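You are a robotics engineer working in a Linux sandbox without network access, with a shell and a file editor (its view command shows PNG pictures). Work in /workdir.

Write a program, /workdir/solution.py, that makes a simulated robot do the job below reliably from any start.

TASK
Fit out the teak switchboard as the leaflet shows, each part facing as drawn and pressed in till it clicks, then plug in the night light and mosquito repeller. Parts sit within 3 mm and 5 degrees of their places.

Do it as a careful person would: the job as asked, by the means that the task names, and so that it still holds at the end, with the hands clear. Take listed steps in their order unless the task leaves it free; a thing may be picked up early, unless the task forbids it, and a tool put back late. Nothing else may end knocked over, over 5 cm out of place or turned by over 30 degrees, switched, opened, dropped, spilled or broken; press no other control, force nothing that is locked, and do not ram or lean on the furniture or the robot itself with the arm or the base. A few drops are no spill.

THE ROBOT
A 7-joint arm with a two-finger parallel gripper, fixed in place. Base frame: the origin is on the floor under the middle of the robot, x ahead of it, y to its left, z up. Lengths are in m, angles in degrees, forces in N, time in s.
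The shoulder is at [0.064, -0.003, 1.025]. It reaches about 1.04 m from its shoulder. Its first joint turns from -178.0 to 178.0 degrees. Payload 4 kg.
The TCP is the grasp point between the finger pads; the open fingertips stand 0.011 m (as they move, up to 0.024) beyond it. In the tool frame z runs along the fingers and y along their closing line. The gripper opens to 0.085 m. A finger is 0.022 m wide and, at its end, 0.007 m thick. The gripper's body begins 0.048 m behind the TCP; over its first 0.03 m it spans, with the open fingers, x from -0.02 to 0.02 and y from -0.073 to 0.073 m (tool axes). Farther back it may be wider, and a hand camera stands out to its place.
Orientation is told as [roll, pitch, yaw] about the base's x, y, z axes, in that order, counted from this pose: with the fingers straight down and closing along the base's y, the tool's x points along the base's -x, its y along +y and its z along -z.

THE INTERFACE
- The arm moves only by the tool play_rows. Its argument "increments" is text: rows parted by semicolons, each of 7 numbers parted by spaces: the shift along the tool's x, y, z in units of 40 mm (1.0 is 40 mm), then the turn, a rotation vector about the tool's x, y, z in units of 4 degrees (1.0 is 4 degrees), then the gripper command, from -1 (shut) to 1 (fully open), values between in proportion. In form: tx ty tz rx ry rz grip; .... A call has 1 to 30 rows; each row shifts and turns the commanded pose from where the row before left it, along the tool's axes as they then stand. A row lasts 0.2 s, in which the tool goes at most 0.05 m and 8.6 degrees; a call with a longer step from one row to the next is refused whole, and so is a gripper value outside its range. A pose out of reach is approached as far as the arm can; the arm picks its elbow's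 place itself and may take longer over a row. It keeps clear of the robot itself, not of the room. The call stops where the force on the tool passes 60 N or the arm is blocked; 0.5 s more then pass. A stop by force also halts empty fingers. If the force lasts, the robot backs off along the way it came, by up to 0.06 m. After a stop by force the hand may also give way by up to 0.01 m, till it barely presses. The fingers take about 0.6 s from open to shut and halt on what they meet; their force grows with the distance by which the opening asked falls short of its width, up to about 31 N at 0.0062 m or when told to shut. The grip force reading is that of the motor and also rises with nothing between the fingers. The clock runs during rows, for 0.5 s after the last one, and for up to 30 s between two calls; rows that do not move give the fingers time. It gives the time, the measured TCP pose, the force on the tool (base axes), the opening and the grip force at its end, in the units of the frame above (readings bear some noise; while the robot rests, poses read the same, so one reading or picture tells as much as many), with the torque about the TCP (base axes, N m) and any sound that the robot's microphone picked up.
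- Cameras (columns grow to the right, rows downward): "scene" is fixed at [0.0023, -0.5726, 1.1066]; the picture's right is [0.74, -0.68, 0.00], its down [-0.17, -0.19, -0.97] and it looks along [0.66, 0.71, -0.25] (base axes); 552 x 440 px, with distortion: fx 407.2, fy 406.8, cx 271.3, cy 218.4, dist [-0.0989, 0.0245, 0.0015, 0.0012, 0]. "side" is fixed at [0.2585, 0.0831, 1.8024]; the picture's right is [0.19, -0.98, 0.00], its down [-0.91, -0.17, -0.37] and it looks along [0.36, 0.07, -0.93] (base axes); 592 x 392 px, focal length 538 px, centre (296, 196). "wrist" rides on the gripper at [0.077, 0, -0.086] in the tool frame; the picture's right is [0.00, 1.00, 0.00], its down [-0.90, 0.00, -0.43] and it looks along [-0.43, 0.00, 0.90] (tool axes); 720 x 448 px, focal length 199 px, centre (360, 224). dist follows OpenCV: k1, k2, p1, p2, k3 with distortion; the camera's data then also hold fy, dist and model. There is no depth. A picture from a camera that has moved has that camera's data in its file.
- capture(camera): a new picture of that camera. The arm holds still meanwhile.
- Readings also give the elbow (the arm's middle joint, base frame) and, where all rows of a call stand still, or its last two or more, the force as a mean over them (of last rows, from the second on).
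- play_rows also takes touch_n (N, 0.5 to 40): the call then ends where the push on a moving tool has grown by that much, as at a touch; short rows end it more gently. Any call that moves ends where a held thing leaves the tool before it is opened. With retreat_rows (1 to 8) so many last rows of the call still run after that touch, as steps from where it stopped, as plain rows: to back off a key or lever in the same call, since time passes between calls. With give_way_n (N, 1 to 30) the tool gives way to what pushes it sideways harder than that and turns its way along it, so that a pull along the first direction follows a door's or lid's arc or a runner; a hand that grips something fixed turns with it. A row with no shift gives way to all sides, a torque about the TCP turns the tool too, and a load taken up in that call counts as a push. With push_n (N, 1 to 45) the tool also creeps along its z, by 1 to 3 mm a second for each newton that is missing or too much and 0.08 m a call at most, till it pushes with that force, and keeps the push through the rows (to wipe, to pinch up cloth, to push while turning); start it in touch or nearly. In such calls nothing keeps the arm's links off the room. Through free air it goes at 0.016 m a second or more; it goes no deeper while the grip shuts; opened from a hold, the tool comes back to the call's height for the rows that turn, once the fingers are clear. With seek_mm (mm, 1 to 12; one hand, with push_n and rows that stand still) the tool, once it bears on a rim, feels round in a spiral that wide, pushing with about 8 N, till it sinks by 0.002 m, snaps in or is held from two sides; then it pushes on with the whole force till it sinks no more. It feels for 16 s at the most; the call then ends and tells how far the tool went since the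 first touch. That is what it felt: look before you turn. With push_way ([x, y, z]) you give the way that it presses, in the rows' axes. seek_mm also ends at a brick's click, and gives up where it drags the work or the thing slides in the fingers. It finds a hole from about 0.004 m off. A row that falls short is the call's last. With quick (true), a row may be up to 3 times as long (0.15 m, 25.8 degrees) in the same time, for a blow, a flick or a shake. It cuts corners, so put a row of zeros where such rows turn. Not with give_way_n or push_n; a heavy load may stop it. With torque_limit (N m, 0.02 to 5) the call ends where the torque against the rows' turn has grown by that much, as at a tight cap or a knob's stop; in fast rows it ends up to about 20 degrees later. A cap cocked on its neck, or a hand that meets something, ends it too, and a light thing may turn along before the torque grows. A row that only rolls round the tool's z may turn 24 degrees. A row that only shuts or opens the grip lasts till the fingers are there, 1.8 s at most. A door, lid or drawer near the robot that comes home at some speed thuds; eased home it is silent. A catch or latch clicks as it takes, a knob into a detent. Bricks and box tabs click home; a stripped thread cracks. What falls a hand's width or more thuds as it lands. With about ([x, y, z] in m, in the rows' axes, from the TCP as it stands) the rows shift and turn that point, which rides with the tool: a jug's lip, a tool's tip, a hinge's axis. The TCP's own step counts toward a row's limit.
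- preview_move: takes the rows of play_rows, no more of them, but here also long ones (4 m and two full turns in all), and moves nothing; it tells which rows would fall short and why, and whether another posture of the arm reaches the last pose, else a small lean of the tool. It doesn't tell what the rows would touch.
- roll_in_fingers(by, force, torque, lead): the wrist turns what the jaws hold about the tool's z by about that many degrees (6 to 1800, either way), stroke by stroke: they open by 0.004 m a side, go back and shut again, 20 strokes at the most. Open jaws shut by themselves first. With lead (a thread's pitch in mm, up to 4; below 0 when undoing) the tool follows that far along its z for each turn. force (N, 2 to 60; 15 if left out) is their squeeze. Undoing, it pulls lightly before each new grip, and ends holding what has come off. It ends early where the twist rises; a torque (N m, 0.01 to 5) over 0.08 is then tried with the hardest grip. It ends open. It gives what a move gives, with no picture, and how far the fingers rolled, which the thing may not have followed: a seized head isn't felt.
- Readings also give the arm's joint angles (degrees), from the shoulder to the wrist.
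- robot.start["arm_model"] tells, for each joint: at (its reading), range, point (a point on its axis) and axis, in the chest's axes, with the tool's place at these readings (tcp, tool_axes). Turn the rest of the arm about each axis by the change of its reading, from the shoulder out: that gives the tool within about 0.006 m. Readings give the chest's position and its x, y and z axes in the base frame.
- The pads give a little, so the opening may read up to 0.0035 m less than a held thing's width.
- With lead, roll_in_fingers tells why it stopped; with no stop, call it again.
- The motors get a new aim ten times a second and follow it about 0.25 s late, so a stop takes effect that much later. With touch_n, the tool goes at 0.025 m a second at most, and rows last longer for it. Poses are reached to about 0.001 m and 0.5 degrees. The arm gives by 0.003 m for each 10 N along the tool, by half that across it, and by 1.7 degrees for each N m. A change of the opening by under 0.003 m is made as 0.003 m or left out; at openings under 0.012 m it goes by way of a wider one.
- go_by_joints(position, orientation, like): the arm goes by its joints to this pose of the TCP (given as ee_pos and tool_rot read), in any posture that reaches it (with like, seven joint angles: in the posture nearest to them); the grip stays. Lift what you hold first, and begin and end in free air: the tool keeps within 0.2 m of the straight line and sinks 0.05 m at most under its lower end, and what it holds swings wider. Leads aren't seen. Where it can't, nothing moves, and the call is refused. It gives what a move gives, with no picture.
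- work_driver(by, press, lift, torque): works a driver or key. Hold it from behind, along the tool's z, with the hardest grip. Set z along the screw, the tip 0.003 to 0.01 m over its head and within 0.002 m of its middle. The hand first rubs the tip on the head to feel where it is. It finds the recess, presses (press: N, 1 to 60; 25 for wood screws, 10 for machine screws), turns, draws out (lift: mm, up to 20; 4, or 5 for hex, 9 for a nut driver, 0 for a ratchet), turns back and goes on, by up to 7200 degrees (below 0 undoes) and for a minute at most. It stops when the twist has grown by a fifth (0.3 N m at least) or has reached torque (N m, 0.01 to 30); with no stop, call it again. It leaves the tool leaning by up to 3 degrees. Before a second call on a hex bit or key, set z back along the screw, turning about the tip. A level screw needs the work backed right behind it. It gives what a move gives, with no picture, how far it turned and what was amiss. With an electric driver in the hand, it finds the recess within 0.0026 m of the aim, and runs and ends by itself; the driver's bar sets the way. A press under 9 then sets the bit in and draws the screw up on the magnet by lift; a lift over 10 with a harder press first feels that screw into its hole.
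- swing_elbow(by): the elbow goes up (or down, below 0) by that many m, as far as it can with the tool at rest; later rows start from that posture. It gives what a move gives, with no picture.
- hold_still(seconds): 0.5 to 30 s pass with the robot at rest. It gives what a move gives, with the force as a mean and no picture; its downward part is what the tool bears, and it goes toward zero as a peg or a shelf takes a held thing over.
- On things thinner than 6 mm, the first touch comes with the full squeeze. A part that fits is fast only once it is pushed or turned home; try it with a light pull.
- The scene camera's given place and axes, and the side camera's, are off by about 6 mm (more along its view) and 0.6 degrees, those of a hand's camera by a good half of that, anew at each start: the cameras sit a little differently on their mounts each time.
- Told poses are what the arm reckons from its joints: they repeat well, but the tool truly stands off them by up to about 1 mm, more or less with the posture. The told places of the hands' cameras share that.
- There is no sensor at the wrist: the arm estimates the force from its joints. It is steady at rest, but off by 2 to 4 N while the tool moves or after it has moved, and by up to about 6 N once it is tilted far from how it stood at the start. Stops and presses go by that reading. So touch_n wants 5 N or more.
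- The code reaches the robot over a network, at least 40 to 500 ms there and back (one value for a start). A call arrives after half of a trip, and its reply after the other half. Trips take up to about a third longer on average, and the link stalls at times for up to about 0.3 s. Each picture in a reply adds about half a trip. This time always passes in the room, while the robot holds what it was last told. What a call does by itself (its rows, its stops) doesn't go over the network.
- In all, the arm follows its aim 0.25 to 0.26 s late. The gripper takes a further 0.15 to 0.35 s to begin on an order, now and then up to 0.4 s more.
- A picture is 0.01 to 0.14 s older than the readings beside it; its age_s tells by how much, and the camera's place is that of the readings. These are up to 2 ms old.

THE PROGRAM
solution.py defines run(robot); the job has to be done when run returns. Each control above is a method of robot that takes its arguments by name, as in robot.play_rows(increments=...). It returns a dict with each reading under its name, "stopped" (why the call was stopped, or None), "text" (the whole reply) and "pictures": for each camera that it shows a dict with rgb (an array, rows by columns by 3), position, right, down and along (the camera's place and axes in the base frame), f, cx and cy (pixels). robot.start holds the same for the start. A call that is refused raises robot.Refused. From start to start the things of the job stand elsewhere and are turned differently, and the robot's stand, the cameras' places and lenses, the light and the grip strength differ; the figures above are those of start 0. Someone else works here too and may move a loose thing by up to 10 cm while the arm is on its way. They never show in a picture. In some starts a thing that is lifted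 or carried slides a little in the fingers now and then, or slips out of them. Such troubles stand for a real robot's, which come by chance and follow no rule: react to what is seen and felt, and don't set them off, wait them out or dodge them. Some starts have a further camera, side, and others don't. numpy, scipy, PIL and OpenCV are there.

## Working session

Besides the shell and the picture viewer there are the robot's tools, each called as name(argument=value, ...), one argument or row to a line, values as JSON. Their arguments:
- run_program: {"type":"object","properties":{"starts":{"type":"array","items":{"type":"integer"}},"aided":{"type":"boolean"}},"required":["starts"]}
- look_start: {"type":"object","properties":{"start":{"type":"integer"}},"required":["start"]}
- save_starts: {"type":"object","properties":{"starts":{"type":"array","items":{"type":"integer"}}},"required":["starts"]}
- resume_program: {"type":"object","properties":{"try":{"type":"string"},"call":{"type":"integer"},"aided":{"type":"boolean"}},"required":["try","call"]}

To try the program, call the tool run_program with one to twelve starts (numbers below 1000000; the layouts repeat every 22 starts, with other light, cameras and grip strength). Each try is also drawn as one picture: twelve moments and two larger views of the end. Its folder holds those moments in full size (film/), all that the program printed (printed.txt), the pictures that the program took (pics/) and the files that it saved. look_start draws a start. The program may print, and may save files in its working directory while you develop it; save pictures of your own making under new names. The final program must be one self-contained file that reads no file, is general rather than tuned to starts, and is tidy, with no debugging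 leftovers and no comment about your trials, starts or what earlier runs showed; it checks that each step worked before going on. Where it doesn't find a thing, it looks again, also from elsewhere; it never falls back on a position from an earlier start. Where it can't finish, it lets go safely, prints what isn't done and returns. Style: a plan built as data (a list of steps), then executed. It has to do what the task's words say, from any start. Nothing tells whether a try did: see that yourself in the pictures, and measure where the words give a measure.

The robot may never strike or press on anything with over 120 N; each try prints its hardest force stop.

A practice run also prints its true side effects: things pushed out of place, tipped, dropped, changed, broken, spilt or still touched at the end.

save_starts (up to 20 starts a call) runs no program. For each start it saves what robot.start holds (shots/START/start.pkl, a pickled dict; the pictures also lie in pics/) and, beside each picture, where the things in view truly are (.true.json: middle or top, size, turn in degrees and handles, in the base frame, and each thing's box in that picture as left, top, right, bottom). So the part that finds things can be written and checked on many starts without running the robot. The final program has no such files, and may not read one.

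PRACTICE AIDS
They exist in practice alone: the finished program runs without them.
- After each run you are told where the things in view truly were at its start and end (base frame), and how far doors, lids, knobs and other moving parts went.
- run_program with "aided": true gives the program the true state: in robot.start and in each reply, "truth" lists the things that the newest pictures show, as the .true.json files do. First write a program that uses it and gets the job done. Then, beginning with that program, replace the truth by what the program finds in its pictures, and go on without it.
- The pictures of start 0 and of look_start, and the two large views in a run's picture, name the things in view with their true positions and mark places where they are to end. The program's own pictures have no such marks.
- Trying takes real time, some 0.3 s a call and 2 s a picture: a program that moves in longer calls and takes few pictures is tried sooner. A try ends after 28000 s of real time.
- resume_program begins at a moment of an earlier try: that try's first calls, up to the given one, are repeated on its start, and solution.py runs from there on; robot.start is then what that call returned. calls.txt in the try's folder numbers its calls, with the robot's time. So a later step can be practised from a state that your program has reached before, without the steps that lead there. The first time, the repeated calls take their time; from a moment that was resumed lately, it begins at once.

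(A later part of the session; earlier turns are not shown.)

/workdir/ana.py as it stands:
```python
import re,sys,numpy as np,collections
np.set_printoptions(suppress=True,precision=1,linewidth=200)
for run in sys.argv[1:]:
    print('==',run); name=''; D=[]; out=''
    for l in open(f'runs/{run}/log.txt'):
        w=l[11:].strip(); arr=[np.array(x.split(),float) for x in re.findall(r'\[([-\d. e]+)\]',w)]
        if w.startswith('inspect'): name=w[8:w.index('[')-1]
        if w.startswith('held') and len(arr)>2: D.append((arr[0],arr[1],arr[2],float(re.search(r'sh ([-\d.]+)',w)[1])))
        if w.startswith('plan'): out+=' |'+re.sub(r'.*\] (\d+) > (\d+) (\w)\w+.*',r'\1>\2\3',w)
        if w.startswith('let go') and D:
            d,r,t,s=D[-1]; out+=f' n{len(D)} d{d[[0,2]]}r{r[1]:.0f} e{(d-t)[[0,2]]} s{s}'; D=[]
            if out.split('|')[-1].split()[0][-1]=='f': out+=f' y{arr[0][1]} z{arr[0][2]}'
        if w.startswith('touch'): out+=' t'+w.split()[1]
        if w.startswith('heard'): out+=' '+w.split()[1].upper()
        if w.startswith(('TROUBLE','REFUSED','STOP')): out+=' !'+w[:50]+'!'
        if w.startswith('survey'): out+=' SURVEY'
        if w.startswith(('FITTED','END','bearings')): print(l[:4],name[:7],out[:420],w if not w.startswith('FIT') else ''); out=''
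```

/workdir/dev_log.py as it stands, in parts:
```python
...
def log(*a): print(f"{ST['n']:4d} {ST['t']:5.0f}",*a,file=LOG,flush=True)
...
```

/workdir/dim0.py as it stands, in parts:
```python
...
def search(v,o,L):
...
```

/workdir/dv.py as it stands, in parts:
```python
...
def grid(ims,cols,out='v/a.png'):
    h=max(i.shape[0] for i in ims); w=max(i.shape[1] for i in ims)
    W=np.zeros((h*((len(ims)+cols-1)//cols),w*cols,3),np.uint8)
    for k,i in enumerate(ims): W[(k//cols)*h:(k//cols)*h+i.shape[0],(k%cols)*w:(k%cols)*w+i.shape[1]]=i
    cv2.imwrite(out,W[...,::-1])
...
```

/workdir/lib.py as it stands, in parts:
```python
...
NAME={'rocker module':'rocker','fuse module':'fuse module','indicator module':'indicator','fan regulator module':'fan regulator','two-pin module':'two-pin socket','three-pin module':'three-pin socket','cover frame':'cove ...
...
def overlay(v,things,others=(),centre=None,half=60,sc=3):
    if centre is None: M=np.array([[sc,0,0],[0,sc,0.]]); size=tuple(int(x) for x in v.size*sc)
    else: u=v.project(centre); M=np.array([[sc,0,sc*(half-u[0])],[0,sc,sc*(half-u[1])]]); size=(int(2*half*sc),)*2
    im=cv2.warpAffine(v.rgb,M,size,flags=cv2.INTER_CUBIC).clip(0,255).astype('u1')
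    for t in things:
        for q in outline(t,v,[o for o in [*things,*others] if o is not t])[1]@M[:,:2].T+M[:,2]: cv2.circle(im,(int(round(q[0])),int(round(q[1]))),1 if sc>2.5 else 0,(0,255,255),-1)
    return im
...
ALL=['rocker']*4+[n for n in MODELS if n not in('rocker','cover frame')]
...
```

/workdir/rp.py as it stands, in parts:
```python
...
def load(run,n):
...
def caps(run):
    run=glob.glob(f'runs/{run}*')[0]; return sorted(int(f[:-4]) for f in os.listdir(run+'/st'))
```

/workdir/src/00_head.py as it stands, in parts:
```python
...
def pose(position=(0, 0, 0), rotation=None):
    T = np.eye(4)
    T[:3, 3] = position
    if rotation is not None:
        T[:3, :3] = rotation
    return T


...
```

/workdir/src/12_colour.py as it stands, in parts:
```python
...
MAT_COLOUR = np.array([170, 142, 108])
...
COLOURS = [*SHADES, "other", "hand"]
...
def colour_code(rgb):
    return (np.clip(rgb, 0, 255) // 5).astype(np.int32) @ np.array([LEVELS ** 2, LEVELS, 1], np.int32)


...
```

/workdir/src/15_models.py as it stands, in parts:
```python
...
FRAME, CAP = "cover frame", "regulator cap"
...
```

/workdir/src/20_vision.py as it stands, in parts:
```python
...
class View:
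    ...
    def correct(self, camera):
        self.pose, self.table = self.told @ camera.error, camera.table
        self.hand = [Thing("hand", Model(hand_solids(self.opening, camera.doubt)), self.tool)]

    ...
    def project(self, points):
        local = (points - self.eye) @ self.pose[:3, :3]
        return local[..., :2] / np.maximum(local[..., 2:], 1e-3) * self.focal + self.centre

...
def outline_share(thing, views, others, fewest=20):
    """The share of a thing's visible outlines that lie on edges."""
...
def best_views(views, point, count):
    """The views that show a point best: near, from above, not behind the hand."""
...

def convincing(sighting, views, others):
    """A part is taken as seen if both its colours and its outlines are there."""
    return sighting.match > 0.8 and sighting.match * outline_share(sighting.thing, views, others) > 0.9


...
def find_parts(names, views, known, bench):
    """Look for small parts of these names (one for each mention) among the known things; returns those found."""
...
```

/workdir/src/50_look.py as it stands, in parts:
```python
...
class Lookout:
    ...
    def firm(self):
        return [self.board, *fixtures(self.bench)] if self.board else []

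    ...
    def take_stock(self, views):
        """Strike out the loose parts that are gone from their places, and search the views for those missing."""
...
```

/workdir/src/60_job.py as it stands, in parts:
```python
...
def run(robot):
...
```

run_program(
  starts=[67,56,73,46,47,52,38,39],
  aided=true,
)

```text
start 67: the program ran to its end; ended at 1341 s after 464 calls; force stops 0; side effects: none; picture: runs/022_start67/film.png
truly, at the start (base frame, m): rocker module middle [0.513, 0.546, 0.758], turned -69.0 degrees; rocker module middle [0.61, 0.465, 0.758], turned 123.0 degrees; rocker module middle [0.655, -0.082, 0.758], turned 7.0 degrees; rocker module middle [0.516, -0.261, 0.754], turned -86.0 degrees; fuse module middle [0.598, 0.401, 0.758], turned 59.0 degrees; indicator module middle [0.768, 0.277, 0.758], turned 73.0 degrees; fan regulator module middle [0.636, 0.562, 0.77], turned -87.0 degrees; two-pin module middle [0.661, -0.024, 0.758], turned -8.0 degrees; three-pin module middle [0.596, -0.042, 0.765], turned -94.0 degrees; cover frame middle [0.537, 0.19, 0.761], turned -90.0 degrees; porcelain fuse carrier middle [0.704, 0.402, 0.758], turned 90.0 degrees; regulator cap middle [0.553, -0.143, 0.756], turned -156.0 degrees; night light middle [0.445, 0.034, 0.749], turned 156.0 degrees; mosquito repeller middle [0.658, -0.185, 0.767], turned -73.0 degrees; teak switch case middle [0.667, 0.19, 0.769], turned -90.0 degrees; switchboard work board middle [0.647, 0.19, 0.749], turned -90.0 degrees
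truly, at the end (base frame, m): rocker module middle [0.667, 0.164, 0.792], turned -90.0 degrees; rocker module middle [0.667, 0.266, 0.791], turned -91.0 degrees; rocker module middle [0.655, -0.082, 0.758], turned 7.0 degrees; rocker module middle [0.667, 0.24, 0.791], turned -89.0 degrees; fuse module middle [0.598, 0.402, 0.758], turned 59.0 degrees; indicator module middle [0.768, 0.277, 0.758], turned 73.0 degrees; fan regulator module middle [0.636, 0.562, 0.77], turned -87.0 degrees; two-pin module middle [0.661, -0.024, 0.758], turned -8.0 degrees; three-pin module middle [0.596, -0.042, 0.765], turned -94.0 degrees; cover frame middle [0.537, 0.19, 0.761], turned -90.0 degrees; porcelain fuse carrier middle [0.704, 0.402, 0.758], turned 90.0 degrees; regulator cap middle [0.553, -0.143, 0.756], turned -156.0 degrees; night light middle [0.445, 0.034, 0.749], turned 156.0 degrees; mosquito repeller middle [0.658, -0.185, 0.767], turned -72.0 degrees; teak switch case middle [0.667, 0.19, 0.769], turned -90.0 degrees; switchboard work board middle [0.647, 0.19, 0.749], turned -90.0 degrees
rocker: the rocker is not where it was
rocker: there is no room to take the rocker
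rocker: there is no room to take the rocker
rocker: there is no room to take the rocker
rocker: there is no room to take the rocker
rocker: there is no room to take the rocker
rocker: there is no room to take the rocker
rocker: there is no room to take the rocker
rocker: there is no room to take the rocker
rocker: there is no room to take the rocker
rocker: there is no room to take the rocker
rocker: there is no room to take the rocker
rocker: there is no room to take the rocker
rocker: there is no room to take the rocker
rocker: there is no room to take the rocker
Stopped: the rocker could not be fitted. Not done: rocker, fuse module, indicator, fan regulator, two-pin socket, three-pin socket, cover frame, regulator cap, fuse carrier, night light, mosquito repeller.

start 56: the program ran to its end; ended at 1829 s after 732 calls; force stops 0; side effects: none; picture: runs/022_start56/film.png
truly, at the start (base frame, m): rocker module middle [0.577, 0.365, 0.767], turned -90.0 degrees; rocker module middle [0.694, 0.389, 0.758], turned 128.0 degrees; rocker module middle [0.577, -0.185, 0.767], turned -90.0 degrees; rocker module middle [0.519, -0.016, 0.756], turned -169.0 degrees; fuse module middle [0.649, 0.326, 0.758], turned 8.0 degrees; indicator module middle [0.577, 0.305, 0.766], turned -90.0 degrees; fan regulator module middle [0.664, 0.461, 0.77], turned -178.0 degrees; two-pin module middle [0.598, -0.119, 0.758], turned 132.0 degrees; three-pin module middle [0.693, -0.146, 0.765], turned -106.0 degrees; cover frame middle [0.587, 0.09, 0.761], turned -90.0 degrees; porcelain fuse carrier middle [0.717, 0.314, 0.758], turned -151.0 degrees; regulator cap middle [0.606, -0.374, 0.748], turned -176.0 degrees; night light middle [0.513,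 -0.075, 0.755], turned 180.0 degrees; mosquito repeller middle [0.731, -0.33, 0.767], turned -154.0 degrees
truly, at the end (base frame, m): rocker module middle [0.718, 0.012, 0.791], turned -90.0 degrees; rocker module middle [0.718, 0.14, 0.791], turned -90.0 degrees; rocker module middle [0.718, 0.064, 0.791], turned -90.0 degrees; rocker module middle [0.718, 0.166, 0.791], turned -89.0 degrees; fuse module middle [0.718, 0.218, 0.789], turned 90.0 degrees; indicator module middle [0.718, 0.192, 0.79], turned -89.0 degrees; fan regulator module middle [0.718, 0.102, 0.794], turned -90.0 degrees; two-pin module middle [0.718, 0.038, 0.789], turned -90.0 degrees; three-pin module middle [0.718, -0.026, 0.789], turned -90.0 degrees; cover frame middle [0.718, 0.09, 0.797], turned 90.0 degrees; porcelain fuse carrier middle [0.718, 0.218, 0.812], turned -90.0 degrees; regulator cap middle [0.718, 0.102, 0.816], turned 102.0 degrees; night light middle [0.718, 0.038, 0.826], turned 90.0 degrees; mosquito repeller middle [0.718, -0.026, 0.818], turned -90.0 degrees; teak switch case middle [0.718, 0.09, 0.769], turned -90.0 degrees; switchboard work board middle [0.697, 0.09, 0.749], turned -90.0 degrees
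night light: the night light may not be home

start 73: the program ran to its end; ended at 1999 s after 884 calls; force stops 0; side effects: none; picture: runs/022_start73/film.png
truly, at the start (base frame, m): rocker module middle [0.559, 0.346, 0.758], turned -9.0 degrees; rocker module middle [0.667, 0.47, 0.767], turned 0.0 degrees; rocker module middle [0.614, -0.128, 0.758], turned 6.0 degrees; rocker module middle [0.68, -0.148, 0.758], turned 146.0 degrees; fuse module middle [0.686, 0.36, 0.758], turned -4.0 degrees; indicator module middle [0.649, 0.537, 0.758], turned 126.0 degrees; fan regulator module middle [0.577, 0.49, 0.77], turned -90.0 degrees; two-pin module middle [0.503, -0.022, 0.75], turned 170.0 degrees; three-pin module middle [0.694, -0.075, 0.765], turned 41.0 degrees; cover frame middle [0.587, 0.14, 0.761], turned -90.0 degrees; porcelain fuse carrier middle [0.705, 0.432, 0.758], turned -175.0 degrees; regulator cap middle [0.505, 0.093, 0.748], turned 76.0 degrees; night light middle [0.759, -0.105, 0.782], turned -90.0 degrees; mosquito repeller middle [0.832, -0.211, 0.767], turned -40.0 degrees; teak switch case middle [0.717, 0.14, 0.769], turned -90.0 degrees; switchboard work board middle [0.697, 0.14, 0.749], turned -90.0 degrees
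truly, at the end (base frame, m): rocker module middle [0.717, 0.216, 0.791], turned -90.0 degrees; rocker module middle [0.717, 0.062, 0.791], turned -90.0 degrees; rocker module middle [0.717, 0.19, 0.791], turned -90.0 degrees; rocker module middle [0.717, 0.114, 0.791], turned -90.0 degrees; fuse module middle [0.717, 0.268, 0.789], turned -90.0 degrees; indicator module middle [0.717, 0.242, 0.79], turned -90.0 degrees; fan regulator module middle [0.717, 0.152, 0.794], turned -90.0 degrees; two-pin module middle [0.717, 0.088, 0.789], turned -90.0 degrees; three-pin module middle [0.718, 0.024, 0.789], turned -90.0 degrees; cover frame middle [0.717, 0.14, 0.797], turned 90.0 degrees; porcelain fuse carrier middle [0.718, 0.268, 0.812], turned -90.0 degrees; regulator cap middle [0.717, 0.152, 0.816], turned 89.0 degrees; night light middle [0.718, 0.088, 0.826], turned 90.0 degrees; mosquito repeller middle [0.718, 0.024, 0.818], turned -90.0 degrees; teak switch case middle [0.717, 0.14, 0.769], turned -90.0 degrees; switchboard work board middle [0.697, 0.14, 0.749], turned -90.0 degrees
indicator: the indicator is not where it was

start 46: the program ran to its end; ended at 1985 s after 824 calls; force stops 0; side effects: none; picture: runs/022_start46/film.png
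truly, at the start (base frame, m): rocker module middle [0.452, 0.4, 0.758], turned -81.0 degrees; rocker module middle [0.529, 0.339, 0.758], turned 102.0 degrees; rocker module middle [0.529, -0.114, 0.758], turned -116.0 degrees; rocker module middle [0.477, -0.281, 0.758], turned -52.0 degrees; fuse module middle [0.644, 0.232, 0.758], turned 147.0 degrees; indicator module middle [0.539, 0.398, 0.758], turned -111.0 degrees; fan regulator module middle [0.422, 0.511, 0.77], turned 20.0 degrees; two-pin module middle [0.45, -0.08, 0.758], turned -27.0 degrees; three-pin module middle [0.357, -0.074, 0.76], turned -54.0 degrees; cover frame middle [0.437, 0.14, 0.761], turned -90.0 degrees; porcelain fuse carrier middle [0.623, 0.455, 0.758], turned 112.0 degrees; regulator cap middle [0.526, -0.212, 0.756], turned -27.0 degrees; night light middle [0.633, -0.052, 0.761], turned 143.0 degrees; mosquito repeller middle [0.642, -0.251, 0.767], turned -31.0 degrees; teak switch case middle [0.567, 0.14, 0.769], turned -90.0 degrees; switchboard work board middle [0.547, 0.14, 0.749], turned -90.0 degrees
truly, at the end (base frame, m): rocker module middle [0.567, 0.114, 0.791], turned -90.0 degrees; rocker module middle [0.567, 0.062, 0.791], turned -90.0 degrees; rocker module middle [0.567, 0.19, 0.791], turned -90.0 degrees; rocker module middle [0.567, 0.216, 0.791], turned -90.0 degrees; fuse module middle [0.567, 0.268, 0.789], turned 90.0 degrees; indicator module middle [0.567, 0.242, 0.79], turned -91.0 degrees; fan regulator module middle [0.567, 0.152, 0.795], turned -90.0 degrees; two-pin module middle [0.567, 0.088, 0.789], turned -91.0 degrees; three-pin module middle [0.567, 0.024, 0.789], turned -90.0 degrees; cover frame middle [0.567, 0.14, 0.797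], turned 90.0 degrees; porcelain fuse carrier middle [0.568, 0.268, 0.812], turned -90.0 degrees; regulator cap middle [0.567, 0.152, 0.816], turned -99.0 degrees; night light middle [0.568, 0.088, 0.826], turned 89.0 degrees; mosquito repeller middle [0.567, 0.024, 0.818], turned -90.0 degrees; teak switch case middle [0.567, 0.14, 0.769], turned -90.0 degrees; switchboard work board middle [0.547, 0.14, 0.749], turned -90.0 degrees
indicator: the fingers met something on their way to the indicator

start 47: the program ran to its end; ended at 1951 s after 770 calls; force stops 0; side effects: none; picture: runs/022_start47/film.png
truly, at the start (base frame, m): rocker module middle [0.579, 0.367, 0.758], turned 63.0 degrees; rocker module middle [0.548, 0.489, 0.758], turned -177.0 degrees; rocker module middle [0.405, -0.166, 0.752], turned -180.0 degrees; rocker module middle [0.545, -0.23, 0.758], turned -25.0 degrees; fuse module middle [0.609, 0.466, 0.758], turned 108.0 degrees; indicator module middle [0.506, 0.3, 0.758], turned 42.0 degrees; fan regulator module middle [0.504, 0.419, 0.77], turned 166.0 degrees; two-pin module middle [0.524, -0.11, 0.758], turned 10.0 degrees; three-pin module middle [0.585, -0.136, 0.765], turned 134.0 degrees; cover frame middle [0.487, 0.09, 0.761], turned -90.0 degrees; porcelain fuse carrier middle [0.714, 0.32, 0.758], turned 47.0 degrees; regulator cap middle [0.447, -0.255, 0.756], turned -33.0 degrees; night light middle [0.657, -0.106, 0.761], turned -4.0 degrees; mosquito repeller middle [0.694, -0.288, 0.767], turned -82.0 degrees; teak switch case middle [0.617, 0.09, 0.769], turned -90.0 degrees; switchboard work board middle [0.597, 0.09, 0.749], turned -90.0 degrees
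truly, at the end (base frame, m): rocker module middle [0.617, 0.064, 0.791], turned -90.0 degrees; rocker module middle [0.617, 0.14, 0.791], turned -90.0 degrees; rocker module middle [0.616, 0.012, 0.791], turned -90.0 degrees; rocker module middle [0.617, 0.166, 0.791], turned -90.0 degrees; fuse module middle [0.617, 0.218, 0.789], turned -91.0 degrees; indicator module middle [0.617, 0.192, 0.79], turned -90.0 degrees; fan regulator module middle [0.617, 0.102, 0.795], turned -90.0 degrees; two-pin module middle [0.617, 0.038, 0.789], turned 89.0 degrees; three-pin module middle [0.616, -0.026, 0.789], turned -90.0 degrees; cover frame middle [0.617, 0.09, 0.797], turned 90.0 degrees; porcelain fuse carrier middle [0.618, 0.218, 0.812], turned -91.0 degrees; regulator cap middle [0.617, 0.102, 0.816], turned -79.0 degrees; night light middle [0.617, 0.039, 0.826], turned -91.0 degrees; mosquito repeller middle [0.616, -0.026, 0.818], turned -90.0 degrees; teak switch case middle [0.617, 0.09, 0.769], turned -90.0 degrees; switchboard work board middle [0.597, 0.09, 0.749], turned -90.0 degrees
indicator: the indicator has shifted too far in the fingers
night light: the night light may not be home

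start 52: the program ran to its end; ended at 1690 s after 737 calls; force stops 0; side effects: none; picture: runs/022_start52/film.png
truly, at the start (base frame, m): rocker module middle [0.321, 0.586, 0.758], turned -115.0 degrees; rocker module middle [0.272, 0.557, 0.758], turned -119.0 degrees; rocker module middle [0.68, 0.065, 0.767], turned -45.0 degrees; rocker module middle [0.734, 0.026, 0.758], turned -138.0 degrees; fuse module middle [0.399, 0.525, 0.758], turned -120.0 degrees; indicator module middle [0.375, 0.43, 0.758], turned -67.0 degrees; fan regulator module middle [0.342, 0.495, 0.77], turned 55.0 degrees; two-pin module middle [0.638, 0.107, 0.765], turned -45.0 degrees; three-pin module middle [0.733, 0.174, 0.765], turned 77.0 degrees; cover frame middle [0.493, 0.266, 0.761], turned -45.0 degrees; porcelain fuse carrier middle [0.435, 0.631, 0.758], turned -111.0 degrees; regulator cap middle [0.764, -0.067, 0.756], turned 147.0 degrees; night light middle [0.589, 0.037, 0.749], turned -135.0 degrees; mosquito repeller middle [0.855, 0.09, 0.767], turned 14.0 degrees; teak switch case middle [0.585, 0.358, 0.769], turned -45.0 degrees; switchboard work board middle [0.571, 0.344, 0.749], turned -45.0 degrees
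truly, at the end (base frame, m): rocker module middle [0.604, 0.34, 0.791], turned -45.0 degrees; rocker module middle [0.532, 0.413, 0.791], turned -45.0 degrees; rocker module middle [0.64, 0.304, 0.791], turned -45.0 degrees; rocker module middle [0.55, 0.394, 0.791], turned -46.0 degrees; fuse module middle [0.495, 0.449, 0.789], turned -44.0 degrees; indicator module middle [0.513, 0.431, 0.79], turned -45.0 degrees; fan regulator module middle [0.577, 0.367, 0.794], turned -45.0 degrees; two-pin module middle [0.622, 0.322, 0.789], turned -45.0 degrees; three-pin module middle [0.667, 0.277, 0.789], turned -45.0 degrees; cover frame middle [0.585, 0.359, 0.797], turned 135.0 degrees; porcelain fuse carrier middle [0.495, 0.45, 0.812], turned 136.0 degrees; regulator cap middle [0.577, 0.367, 0.816], turned -40.0 degrees; night light middle [0.623, 0.323, 0.826], turned 135.0 degrees; mosquito repeller middle [0.667, 0.277, 0.818], turned -45.0 degrees; teak switch case middle [0.585, 0.359, 0.769], turned -45.0 degrees; switchboard work board middle [0.571, 0.344, 0.749], turned -45.0 degrees

start 38: the program ran to its end; ended at 1994 s after 743 calls; force stops 0; side effects: none; picture: runs/022_start38/film.png
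truly, at the start (base frame, m): rocker module middle [0.5, 0.467, 0.758], turned -84.0 degrees; rocker module middle [0.484, 0.531, 0.758], turned 180.0 degrees; rocker module middle [0.455, -0.019, 0.758], turned 118.0 degrees; rocker module middle [0.484, -0.109, 0.758], turned -24.0 degrees; fuse module middle [0.663, 0.264, 0.758], turned 60.0 degrees; indicator module middle [0.427, 0.405, 0.766], turned -90.0 degrees; fan regulator module middle [0.427, 0.54, 0.77], turned -90.0 degrees; two-pin module middle [0.355, -0.051, 0.746], turned 176.0 degrees; three-pin module middle [0.36, 0.033, 0.76], turned -34.0 degrees; cover frame middle [0.437, 0.19, 0.761], turned -90.0 degrees; porcelain fuse carrier middle [0.566, 0.583, 0.758], turned 31.0 degrees; regulator cap middle [0.436, -0.127, 0.756], turned 159.0 degrees; night light middle [0.609, -0.055, 0.782], turned -90.0 degrees; mosquito repeller middle [0.583, -0.183, 0.773], turned 160.0 degrees; teak switch case middle [0.567, 0.19, 0.769], turned -90.0 degrees; switchboard work board middle [0.547, 0.19, 0.749], turned -90.0 degrees
truly, at the end (base frame, m): rocker module middle [0.567, 0.266, 0.791], turned -90.0 degrees; rocker module middle [0.567, 0.112, 0.791], turned -90.0 degrees; rocker module middle [0.567, 0.164, 0.791], turned -89.0 degrees; rocker module middle [0.567, 0.24, 0.791], turned -89.0 degrees; fuse module middle [0.567, 0.318, 0.789], turned -90.0 degrees; indicator module middle [0.567, 0.292, 0.79], turned -90.0 degrees; fan regulator module middle [0.567, 0.202, 0.794], turned -90.0 degrees; two-pin module middle [0.567, 0.138, 0.789], turned -90.0 degrees; three-pin module middle [0.567, 0.074, 0.789], turned -90.0 degrees; cover frame middle [0.567, 0.19, 0.797], turned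 90.0 degrees; porcelain fuse carrier middle [0.567, 0.318, 0.812], turned -90.0 degrees; regulator cap middle [0.567, 0.202, 0.816], turned -68.0 degrees; night light middle [0.568, 0.138, 0.826], turned 90.0 degrees; mosquito repeller middle [0.567, 0.074, 0.818], turned -90.0 degrees; teak switch case middle [0.567, 0.19, 0.769], turned -90.0 degrees; switchboard work board middle [0.547, 0.19, 0.749], turned -90.0 degrees
night light: the night light may not be home

start 39: the program ran to its end; ended at 1867 s after 713 calls; force stops 0; side effects: none; picture: runs/022_start39/film.png
truly, at the start (base frame, m): rocker module middle [0.527, 0.315, 0.767], turned -90.0 degrees; rocker module middle [0.52, 0.239, 0.758], turned -137.0 degrees; rocker module middle [0.527, -0.235, 0.767], turned -90.0 degrees; rocker module middle [0.663, -0.362, 0.758], turned 68.0 degrees; fuse module middle [0.644, 0.292, 0.758], turned 94.0 degrees; indicator module middle [0.658, 0.433, 0.758], turned -114.0 degrees; fan regulator module middle [0.565, 0.405, 0.77], turned 150.0 degrees; two-pin module middle [0.462, -0.072, 0.753], turned 165.0 degrees; three-pin module middle [0.568, -0.176, 0.765], turned -110.0 degrees; cover frame middle [0.537, 0.04, 0.761], turned -90.0 degrees; porcelain fuse carrier middle [0.769, 0.229, 0.758], turned -88.0 degrees; regulator cap middle [0.494, -0.35, 0.756], turned -93.0 degrees; night light middle [0.709, -0.205, 0.782], turned -90.0 degrees; mosquito repeller middle [0.66, -0.282, 0.767], turned 158.0 degrees
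truly, at the end (base frame, m): rocker module middle [0.668, 0.014, 0.791], turned -90.0 degrees; rocker module middle [0.668, 0.116, 0.791], turned -90.0 degrees; rocker module middle [0.668, -0.038, 0.791], turned -90.0 degrees; rocker module middle [0.668, 0.09, 0.791], turned -90.0 degrees; fuse module middle [0.668, 0.168, 0.789], turned -90.0 degrees; indicator module middle [0.668, 0.142, 0.79], turned -90.0 degrees; fan regulator module middle [0.668, 0.052, 0.794], turned -90.0 degrees; two-pin module middle [0.668, -0.012, 0.789], turned -89.0 degrees; three-pin module middle [0.668, -0.076, 0.789], turned -90.0 degrees; cover frame middle [0.668, 0.04, 0.797], turned 90.0 degrees; porcelain fuse carrier middle [0.668, 0.168, 0.812], turned -90.0 degrees; regulator cap middle [0.668, 0.052, 0.816], turned -147.0 degrees; night light middle [0.668, -0.012, 0.826], turned -89.0 degrees; mosquito repeller middle [0.668, -0.076, 0.818], turned -90.0 degrees; teak switch case middle [0.668, 0.04, 0.769], turned -90.0 degrees; switchboard work board middle [0.647, 0.04, 0.749], turned -90.0 degrees
fuse module: the fingers met something on their way to the fuse module
fuse module: the fingers met something on their way to the fuse module
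```

```bash
cd /workdir; cp -r src bak/src_0600
grep -v "board True\|  off \|held d" runs/022_start67/log.txt | awk '$1>=200' | cut -c1-200 | head -40; python3 - <<'EOF'
import subprocess,re
o=subprocess.run('python3 ana.py 022_start56 022_start73 022_start46 022_start47 022_start52 022_start38 022_start39',shell=True,capture_output=True,text=True).stdout
for l in o.splitlines():
    if l.startswith('==') or '!' in l or 'night' in l or 'cover' in l or 'THUD' in l or 'POP' in l or re.search(r' n([5-9]|\d\d) ',l): print(l[:400])
EOF
```

```text
 200   541     lead 29.1 share 0.66
 200   541 inspect rocker [-279. -140.  -33.] moved [1.5 2.1] ERR [-0.7 -0.1 -0.8] tilt 87.7/90 yaw 134.2/120.0 True
 200   541 plan 10.3 w 45 c 0.8 y [ 0. -1.  0.] 48 > 40 final [ 0.  0. 10.] ptilt 0
 208   560 picked 45.2 refit [-0.   0.2 -0.1 -0.2 -0.7  0.7] short [0.2 0.  0.1]
 224   598 let go [26.4  0.   7.4 -0.   0.1  0. ] False
 231   614   heard snap
 232   616 touch 0.8
 233   616 FITTED rocker ERR [ 0.5  0.4 -1.8] tilt 0.0/1 yaw -90.0/-90.0 real 665 cpu 130 pics 61
 245   649     lead 0.1 share 0.53
 245   649 inspect rocker [217.   5. -44.] moved [  1.3 179.2] ERR [ 17.2  55.9 -11.9] tilt 168.7/90 yaw -6.8/7.0 False
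 245   649 TROUBLE there is no room to take the rocker
 253   684     lead 0.1 share 0.77
 253   684 inspect rocker [216.   1. -42.] moved [  4.8 179.9] ERR [12.9 56.  -9.7] tilt 173.1/90 yaw 171.9/7.0 False
 253   684 TROUBLE there is no room to take the rocker
 262   715     lead 0.4 share 0.55
 262   715 inspect rocker [217.   5. -44.] moved [  4.8 179.6] ERR [ 17.   55.  -12.1] tilt 169.4/90 yaw -7.5/7.0 False
 262   715 TROUBLE there is no room to take the rocker
 284   764 survey 11 11
 294   799     lead 0.1 share 0.82
 294   799 inspect rocker [216.   1. -43.] moved [  4.5 179.8] ERR [ 13.2  56.7 -10.5] tilt 175.0/90 yaw 171.6/7.0 False
 294   799 TROUBLE there is no room to take the rocker
 303   835     lead 0.8 share 0.51
 303   835 inspect rocker [216.   4. -46.] moved [ 3.7 12. ] ERR [ 15.7  57.  -13.2] tilt 175.1/90 yaw 179.7/7.0 False
 303   835 TROUBLE there is no room to take the rocker
 315   884     lead 1.0 share 0.55
 315   884 inspect rocker [216.   4. -45.] moved [  1.  177.3] ERR [ 15.7  56.3 -12.6] tilt 177.2/90 yaw -3.1/7.0 False
 315   884 TROUBLE there is no room to take the rocker
 337   942 survey 11 11
 347   976     lead 0.4 share 0.76
 347   976 inspect rocker [215.   2. -42.] moved [3.5 7.1] ERR [ 13.8  57.7 -10.1] tilt 177.2/90 yaw -7.8/7.0 False
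 347   976 TROUBLE there is no room to take the rocker
 357  1014     lead 0.2 share 0.78
 357  1014 inspect rocker [215.   1. -43.] moved [1.  1.8] ERR [ 13.5  57.8 -11.1] tilt 176.0/90 yaw -8.3/7.0 False
 357  1014 TROUBLE there is no room to take the rocker
 368  1053     lead 0.2 share 0.8
 368  1053 inspect rocker [215.   1. -44.] moved [  0.5 179.9] ERR [ 13.4  57.7 -11.6] tilt 176.6/90 yaw 171.6/7.0 False
 368  1053 TROUBLE there is no room to take the rocker
 390  1108 survey 11 11
 400  1145     lead 0.1 share 0.54
 400  1145 inspect rocker [220.   6. -44.] moved [  6.9 179.6] ERR [ 17.9  52.5 -12.2] tilt 165.7/90 yaw -8.0/7.0 False
== 022_start56
  90 rocker  |63>40f !REFUSED go_by_joints it found no way there; nothin! !REFUSED go_by_joints it found no way there; nothin! n4 d[-0.  0.]r-0 e[-0.1 -0.6] s0.99 y0.3 z6.7 SNAP t1.6 
 475 cover f  |1>0f n4 d[-0.3 -0.4]r0 e[0.6 0.8] s0.66 y-0.1 z0.5 SNAP t1.1 t1.2 t1.2 
 703 night l  |9>28s n1 d[-0.5 -0.3]r0 e[ 0.2 -0.1] s0.94 |52>30f n6 d[-0.2 -0.3]r-0 e[-0.5  0.7] s0.9 y0.4 z20.8 !TROUBLE the night light may not be home! |1>0f SNAP n3 d[0.3 0.3]r0 e[0.  0.1] s0.93 y0.9 z15.9 
== 022_start73
 124 rocker  |49>40f !REFUSED go_by_joints it found no way there; nothin! !REFUSED go_by_joints it found no way there; nothin! !REFUSED go_by_joints it found no way there; nothin! n2 d[0.3 0.3]r-0 e[-0.9  0.9] s0.99 y0.2 z9.2 SNAP t0.5 
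 348 indicat  !TROUBLE the indicator is not where it was! SURVEY |30>30s n1 d[0.4 0.3]r0 e[-1.7  2.8] s0.98 |46>40f n3 d[0.7 0.5]r-0 e[0.  1.6] s0.94 y0.2 z12.1 SNAP t0.7 
 507 cover f  |1>0f SNAP n4 d[ 0.7 -1.2]r-0 e[0.4 0.6] s0.74 y0.3 z-0.5 t1.1 t0.5 t0.9 
 794 fuse ca  |63>40f !REFUSED go_by_joints it found no way there; nothin! !REFUSED go_by_joints it found no way there; nothin! n2 d[0.5 0.5]r0 e[0.5 0.2] s1.04 y0.3 z22.3 SNAP t0.2 
 821 night l  |9>10f SNAP n2 d[-0.4 -0.3]r-0 e[0.5 0. ] s0.88 y0.8 z15.5 
== 022_start46
  85 rocker  |40>50f !REFUSED go_by_joints it found no way there; nothin! !REFUSED go_by_joints it found no way there; nothin! n4 d[-0.1 -0. ]r-0 e[0.3 0.3] s0.96 y0.1 z6.2 SNAP t0.5 
 405 indicat  |4>6s !TROUBLE the fingers met something on their way to ! |16>14s n1 d[-1.4  1.5]r-3 e[-1.4  2.2] s0.89 |45>40f n3 d[0.5 0.4]r0 e[-0.5  0.4] s0.88 y-0.2 z9.4 SNAP t0.9 
 592 cover f  |1>0f SNAP n2 d[ 0.1 -0.8]r-0 e[0.6 0.8] s0.74 y0.1 z-3.0 t1.3 t-0.6 t-1.0 
 759 night l  |2>2s n1 d[-0.  -0.2]r-0 e[-0.1  0.5] s0.95 |52>30f SNAP n2 d[0.  0.3]r1 e[0.1 0.3] s0.9 y0.7 z16.0 
== 022_start47
 155 rocker  |2>4s n1 d[-0.9  0.6]r7 e[ 0.4 -0.9] s0.86 |44>40f !REFUSED go_by_joints it found no way there; nothin! !REFUSED go_by_joints it found no way there; nothin! !REFUSED go_by_joints it found no way there; nothin! n3 d[-0.  0.]r-0 e[-1.7 -0.2] s0.95 y0.2 z7.8 SNAP t1.4 
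 199 rocker  |49>40f !REFUSED go_by_joints it found no way there; nothin! !REFUSED go_by_joints it found no way there; nothin! !REFUSED go_by_joints it found no way there; nothin! n2 d[-0.1 -0.1]r-0 e[-1.6 -0.8] s0.96 y0.1 z6.4 SNAP t0.3 
 345 indicat  |44>40f !TROUBLE the indicator has shifted too far in the f! n4 d[1.3 6. ]r4 e[-3.1  2.2] s0.91 y-58.8 z-23.4 |1>0f SNAP n2 d[0.  0.1]r0 e[-0.7 -0.2] s0.95 y0.3 z-0.5 
 522 cover f  |1>0f n2 d[-0.1 -1.6]r-0 e[-0.6 -0.3] s0.75 y0.3 z0.7 SNAP t0.8 t1.0 t0.9 
 713 night l  |3>2s n1 d[-0.1  0. ]r0 e[-2.1 -0.4] s0.85 |52>30f n2 d[-0.2  0.1]r0 e[-1.2 -0.1] s0.75 y0.7 z20.9 !TROUBLE the night light may not be home! |1>0f SNAP n4 d[0.  0.1]r0 e[-1.2 -0.3] s0.89 y0.9 z16.2 
== 022_start52
 339 fuse mo  |6>6s n1 d[-0.1  0.1]r1 e[0.7 0.5] s1.07 |54>30f n6 d[0.8 0.7]r-0 e[-0.2  0.6] s1.0 y0.0 z5.4 SNAP t0.1 
 545 cover f  |1>0f SNAP n4 d[ 0.6 -1.4]r-1 e[-0.7  0.5] s0.74 y0.2 z-0.4 t0.8 t0.6 !STOP play_rows stopped in row 1: the held thing le! t0.6 
 622 fuse ca  |53>50f !REFUSED go_by_joints it found no way there; nothin! n3 d[0.1 0. ]r-0 e[0.7 0.2] s0.95 y0.4 z22.6 SNAP t0.0 
 652 night l  |33>50f SNAP n2 d[0.6 0.5]r-0 e[0.  0.3] s0.83 y0.7 z16.0 
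== 022_start38
 534 cover f  |0>0f n4 d[-0.1 -1.9]r-0 e[0.2 0.4] s0.75 y0.1 z1.4 SNAP t1.2 t1.2 t1.3 
 686 night l  |3>10f n4 d[-2.8  1. ]r-6 e[-1.   1.4] s0.87 y0.4 z20.4 !TROUBLE the night light may not be home! |2>0f SNAP n3 d[-0.1  0.1]r0 e[-0.2  0.5] s0.98 y0.6 z15.9 
== 022_start39
 304 fuse mo  |4>6s !TROUBLE the fingers met something on their way to ! |23>60s !TROUBLE the fingers met something on their way to ! |44>40f n2 d[0.2 0.2]r1 e[0.2 0.8] s1.01 y0.1 z12.1 SNAP t0.1 
 553 cover f  |1>0f SNAP n4 d[ 0.1 -0.6]r0 e[0.4 1.4] s0.62 y-0.1 z-1.5 t0.5 t1.0 t0.4 
 674 night l  |5>10f SNAP n3 d[0.8 0.3]r3 e[-0.6  0.3] s0.88 y0.4 z14.8 
```

```bash
cd /workdir && export OMP_NUM_THREADS=1 OPENBLAS_NUM_THREADS=1; cat > t42.py <<'EOF'
from rp import *
np.set_printoptions(precision=1)
run='022_start67'; c=caps(run); k=c.index(245); V=[load(run,m)[1] for m in c[k-2:k+1]]; L,v=load(run,245)
for t in L.loose: print(t.name,(t.middle*1e3).round(),round(t.pose[2,2],2))
print(pickle.load(open(f'runs/{run}/st/0245.pkl','rb'))[2])
part=L.loose[0]
ims=[overlay(v,L.loose,L.firm(),part.middle,120,2.05) for v in V]
S=[load(run,m)[1] for m in c[:16]]
for s in S: s.correct(L.camera)
ims+=[overlay(v,L.loose,L.firm(),part.middle,82,3) for v in best_views(S,part.middle,3)]
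dv.grid(ims,3)
EOF
python3 t42.py; grep -v "board True\|  off \|held d" runs/022_start67/log.txt | head -12 | cut -c1-200
```

```text
three-pin socket [596. -42. 764.] 1.0
fan regulator [635. 563. 769.] 1.0
mosquito repeller [ 658. -184.  766.] 0.0
fuse module [597. 402. 756.] 0.09
indicator [768. 278. 756.] 0.06
night light [444.  34. 748.] 0.15
two-pin socket [656. -82. 757.] 0.01
fuse carrier [703. 403. 757.] -0.2
regulator cap [ 552. -143.  754.] 1.0
cover frame [536. 191. 760.] 1.0
rocker [671. -25. 746.] -0.99
[192. 162. 125.]
  14    40 learn [-0.1 -1.1 -2.4 -0.1  0.2 -0.1] 0.98
  19    55 touch 0.6
  40    94 learn [ 0.2 -1.6 -2.5 -0.4 -0.1  0.2] 0.92
  40    94 bearings [ 0.2 -1.6 -2.5 -0.4 -0.1  0.2] [666.8 190.6 789.8]  bench [0.1 0.3 0.5 0.  0.  0. ] 13
  50   151     lead 36.4 share 0.77
  50   151 TROUBLE the rocker is not where it was
  72   200 survey 14 14
  82   237     lead 33.5 share 0.77
  82   237 inspect rocker [-275.  -57.  -33.] moved [0.6 2.2] ERR [-0.2  0.8 -0.8] tilt 89.3/90 yaw 140.2/122.0 True
  82   237 plan 18.3 w 45 c 0.8 y [ 0. -1.  0.] 39 > 50 stage [400. -80. -24.] ptilt 0
  90   268 picked 45.2 refit [ 0.1  0.2 -0.2  0.3 -0.1  0.6] short [ 0.3  0.  -0.2]
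  98   288 let go [400.6 -79.8 -24.3   0.1  -0.1 -60.2] False
```

View /workdir/v/a.png

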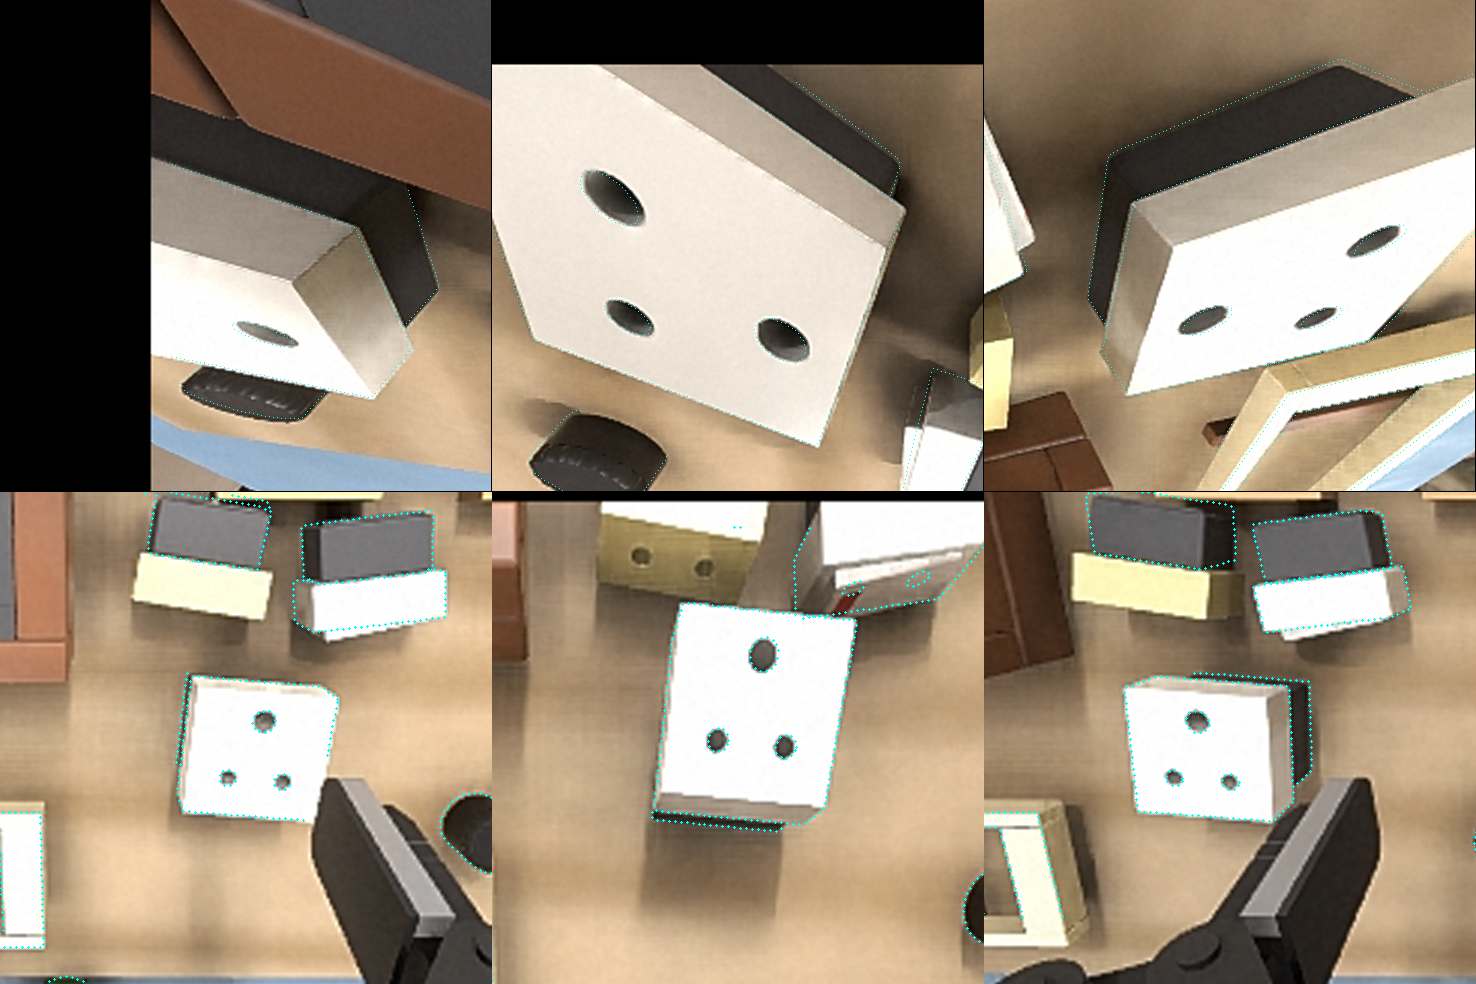

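```bash
cd /workdir && export OMP_NUM_THREADS=1 OPENBLAS_NUM_THREADS=1; cat >> rp.py <<'EOF'
def survey_of(run):
    c=caps(run); n=[int(l[:4]) for l in open(glob.glob(f'runs/{run}*')[0]+'/log.txt') if 'bearings' in l][0]
    L,_=load(run,c[c.index(n)+1]); T={}; S=[]
    for m in c[c.index(n)-14:c.index(n)+1]:
        l,v=load(run,m); v.correct(L.camera); S.append(v)
        for t in l.truth:
            if t['name'] in NAME: T[t['name'],tuple(np.round(t['centre'],2))]=t
    return L,S,list(T.values())
EOF
cat > t43.py <<'EOF'
from rp import *
import rp
np.set_printoptions(precision=1)
L,S,T=survey_of('022_start67'); known=L.firm()+[t for t in L.loose if t.name==FRAME]
G=find_parts.__globals__; _c=convincing
def conv(s,v,o):
    r=_c(s,v,o)
    if np.linalg.norm(s.thing.middle-[.66,-.05,.76])<.06: print(s.thing.name,(s.thing.middle*1e3).round(),round(s.thing.pose[2,2],2),'ev',round(s.evidence*1e4,1),'m',round(s.match,2),'det',round(s.details*1e4,2),'sh',round(outline_share(s.thing,v,o),2),r)
    return r
G['convincing']=conv
F=find_parts(ALL,S,known,L.bench); print(len(F))
for p,name in [([.661-.01,-.024,.7695],'yellow'),([.655-.01,-.082,.7695],'white')]:
    for v in best_views(S,np.array(p),4):
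        u=v.project(np.array(p)).round().astype(int); px=v.rgb[u[1],u[0]]; print(name,px,px/[192,162,125]*MAT_COLOUR,[round(float(v.table[COLOURS.index(c),colour_code(px)]),1) for c in('yellow','white','cream','mat')])
EOF
python3 t43.py
```

```text
three-pin socket [656. -81. 745.] 0.01 ev 44.8 m 3.22 det 0.03 sh 0.79 True
fan regulator [652. -80. 745.] -0.07 ev 43.8 m 3.08 det -0.05 sh 0.7 True
rocker [654. -82. 757.] -0.0 ev 45.7 m 3.32 det 0.09 sh 0.88 True
two-pin socket [656. -82. 757.] 0.01 ev 45.8 m 3.24 det 0.05 sh 0.83 True
rocker [606. -43. 765.] 1.0 ev 39.0 m 3.2 det -1.92 sh 0.43 True
regulator cap [667. -74. 758.] 0.97 ev 20.1 m 3.06 det 0.0 sh 0.44 True
rocker [654. -82. 762.] 0.09 ev 13.6 m 1.22 det -0.36 sh 0.58 False
12
yellow [254. 254. 225.] [224.9 222.6 194.4] [4.5, 1.8, 5.1, 0.7]
yellow [254. 249. 190.] [224.9 218.3 164.2] [4.6, 0.7, 2.7, 2.1]
yellow [255. 255. 255.] [225.8 223.5 220.3] [8.5, 10.4, 9.9, 0.9]
yellow [255. 255. 224.] [225.8 223.5 193.5] [7.8, 1.5, 6.9, 1.6]
white [255. 255. 254.] [225.8 223.5 219.5] [7.6, 8.7, 8.6, 1.3]
white [255. 255. 255.] [225.8 223.5 220.3] [8.5, 10.4, 9.9, 0.9]
white [255. 255. 255.] [225.8 223.5 220.3] [8.5, 10.4, 9.9, 0.9]
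white [255. 255. 255.] [225.8 223.5 220.3] [8.5, 10.4, 9.9, 0.9]
```

```bash
cd /workdir && export OMP_NUM_THREADS=1 OPENBLAS_NUM_THREADS=1; cat > t44.py <<'EOF'
from rp import *
from multiprocessing import Pool
np.set_printoptions(precision=1)
def one(run):
    L,S,T=survey_of(run); t0=time.process_time(); L.loose=[]; L.take_stock(S); out=f'{run} {len(L.loose)} {time.process_time()-t0:.0f}s'
    for f in L.loose:
        c=[t for t in T if NAME[t['name']]==f.name]
        if not c: out+=f' [{f.name} no truth]'; continue
        t=min(c,key=lambda t:np.linalg.norm(t['centre']-f.middle)); d=np.linalg.norm(t['centre']-f.middle)*1e3; tilt=np.degrees(np.arccos(f.pose[2,2].clip(-1,1)))
        if d>4 or abs(tilt-t['tilt'])>12: out+=f" [{f.name} d{d:.0f} t{tilt:.0f}/{t['tilt']}]"
    miss=Counter(L.wanted)-Counter(t.name for t in L.loose)
    return out+(f' MISSING {list(miss.elements())}' if miss else '')
if __name__=='__main__':
    runs=[os.path.basename(r) for a in sys.argv[1:] for r in sorted(glob.glob(f'runs/{a}*'))]
    with Pool(2) as p:
        for o in p.imap(one,runs): print(o,flush=True)
EOF
timeout 570 python3 t44.py 021 022
```

```text
021_start34 14 37s [fuse carrier d10 t22/102]
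021_start35 14 39s [fuse carrier d3 t65/102] [regulator cap d1 t179/0]
021_start42 14 51s
021_start45 14 49s [two-pin socket d6 t87/85] [regulator cap d1 t179/0]
021_start50 14 53s [fuse module d10 t66/85]
021_start51 14 58s
022_start38 14 51s [fuse carrier d9 t38/102]
022_start39 14 45s [regulator cap d1 t179/0]
022_start46 14 57s [fuse carrier d10 t27/102]
022_start47 14 48s [regulator cap d1 t78/0]
022_start52 14 45s [regulator cap d3 t79/0]
022_start56 14 36s
022_start67 13 42s [two-pin socket d58 t90/85] MISSING ['rocker']
022_start73 14 40s [mosquito repeller d10 t85/90]
```

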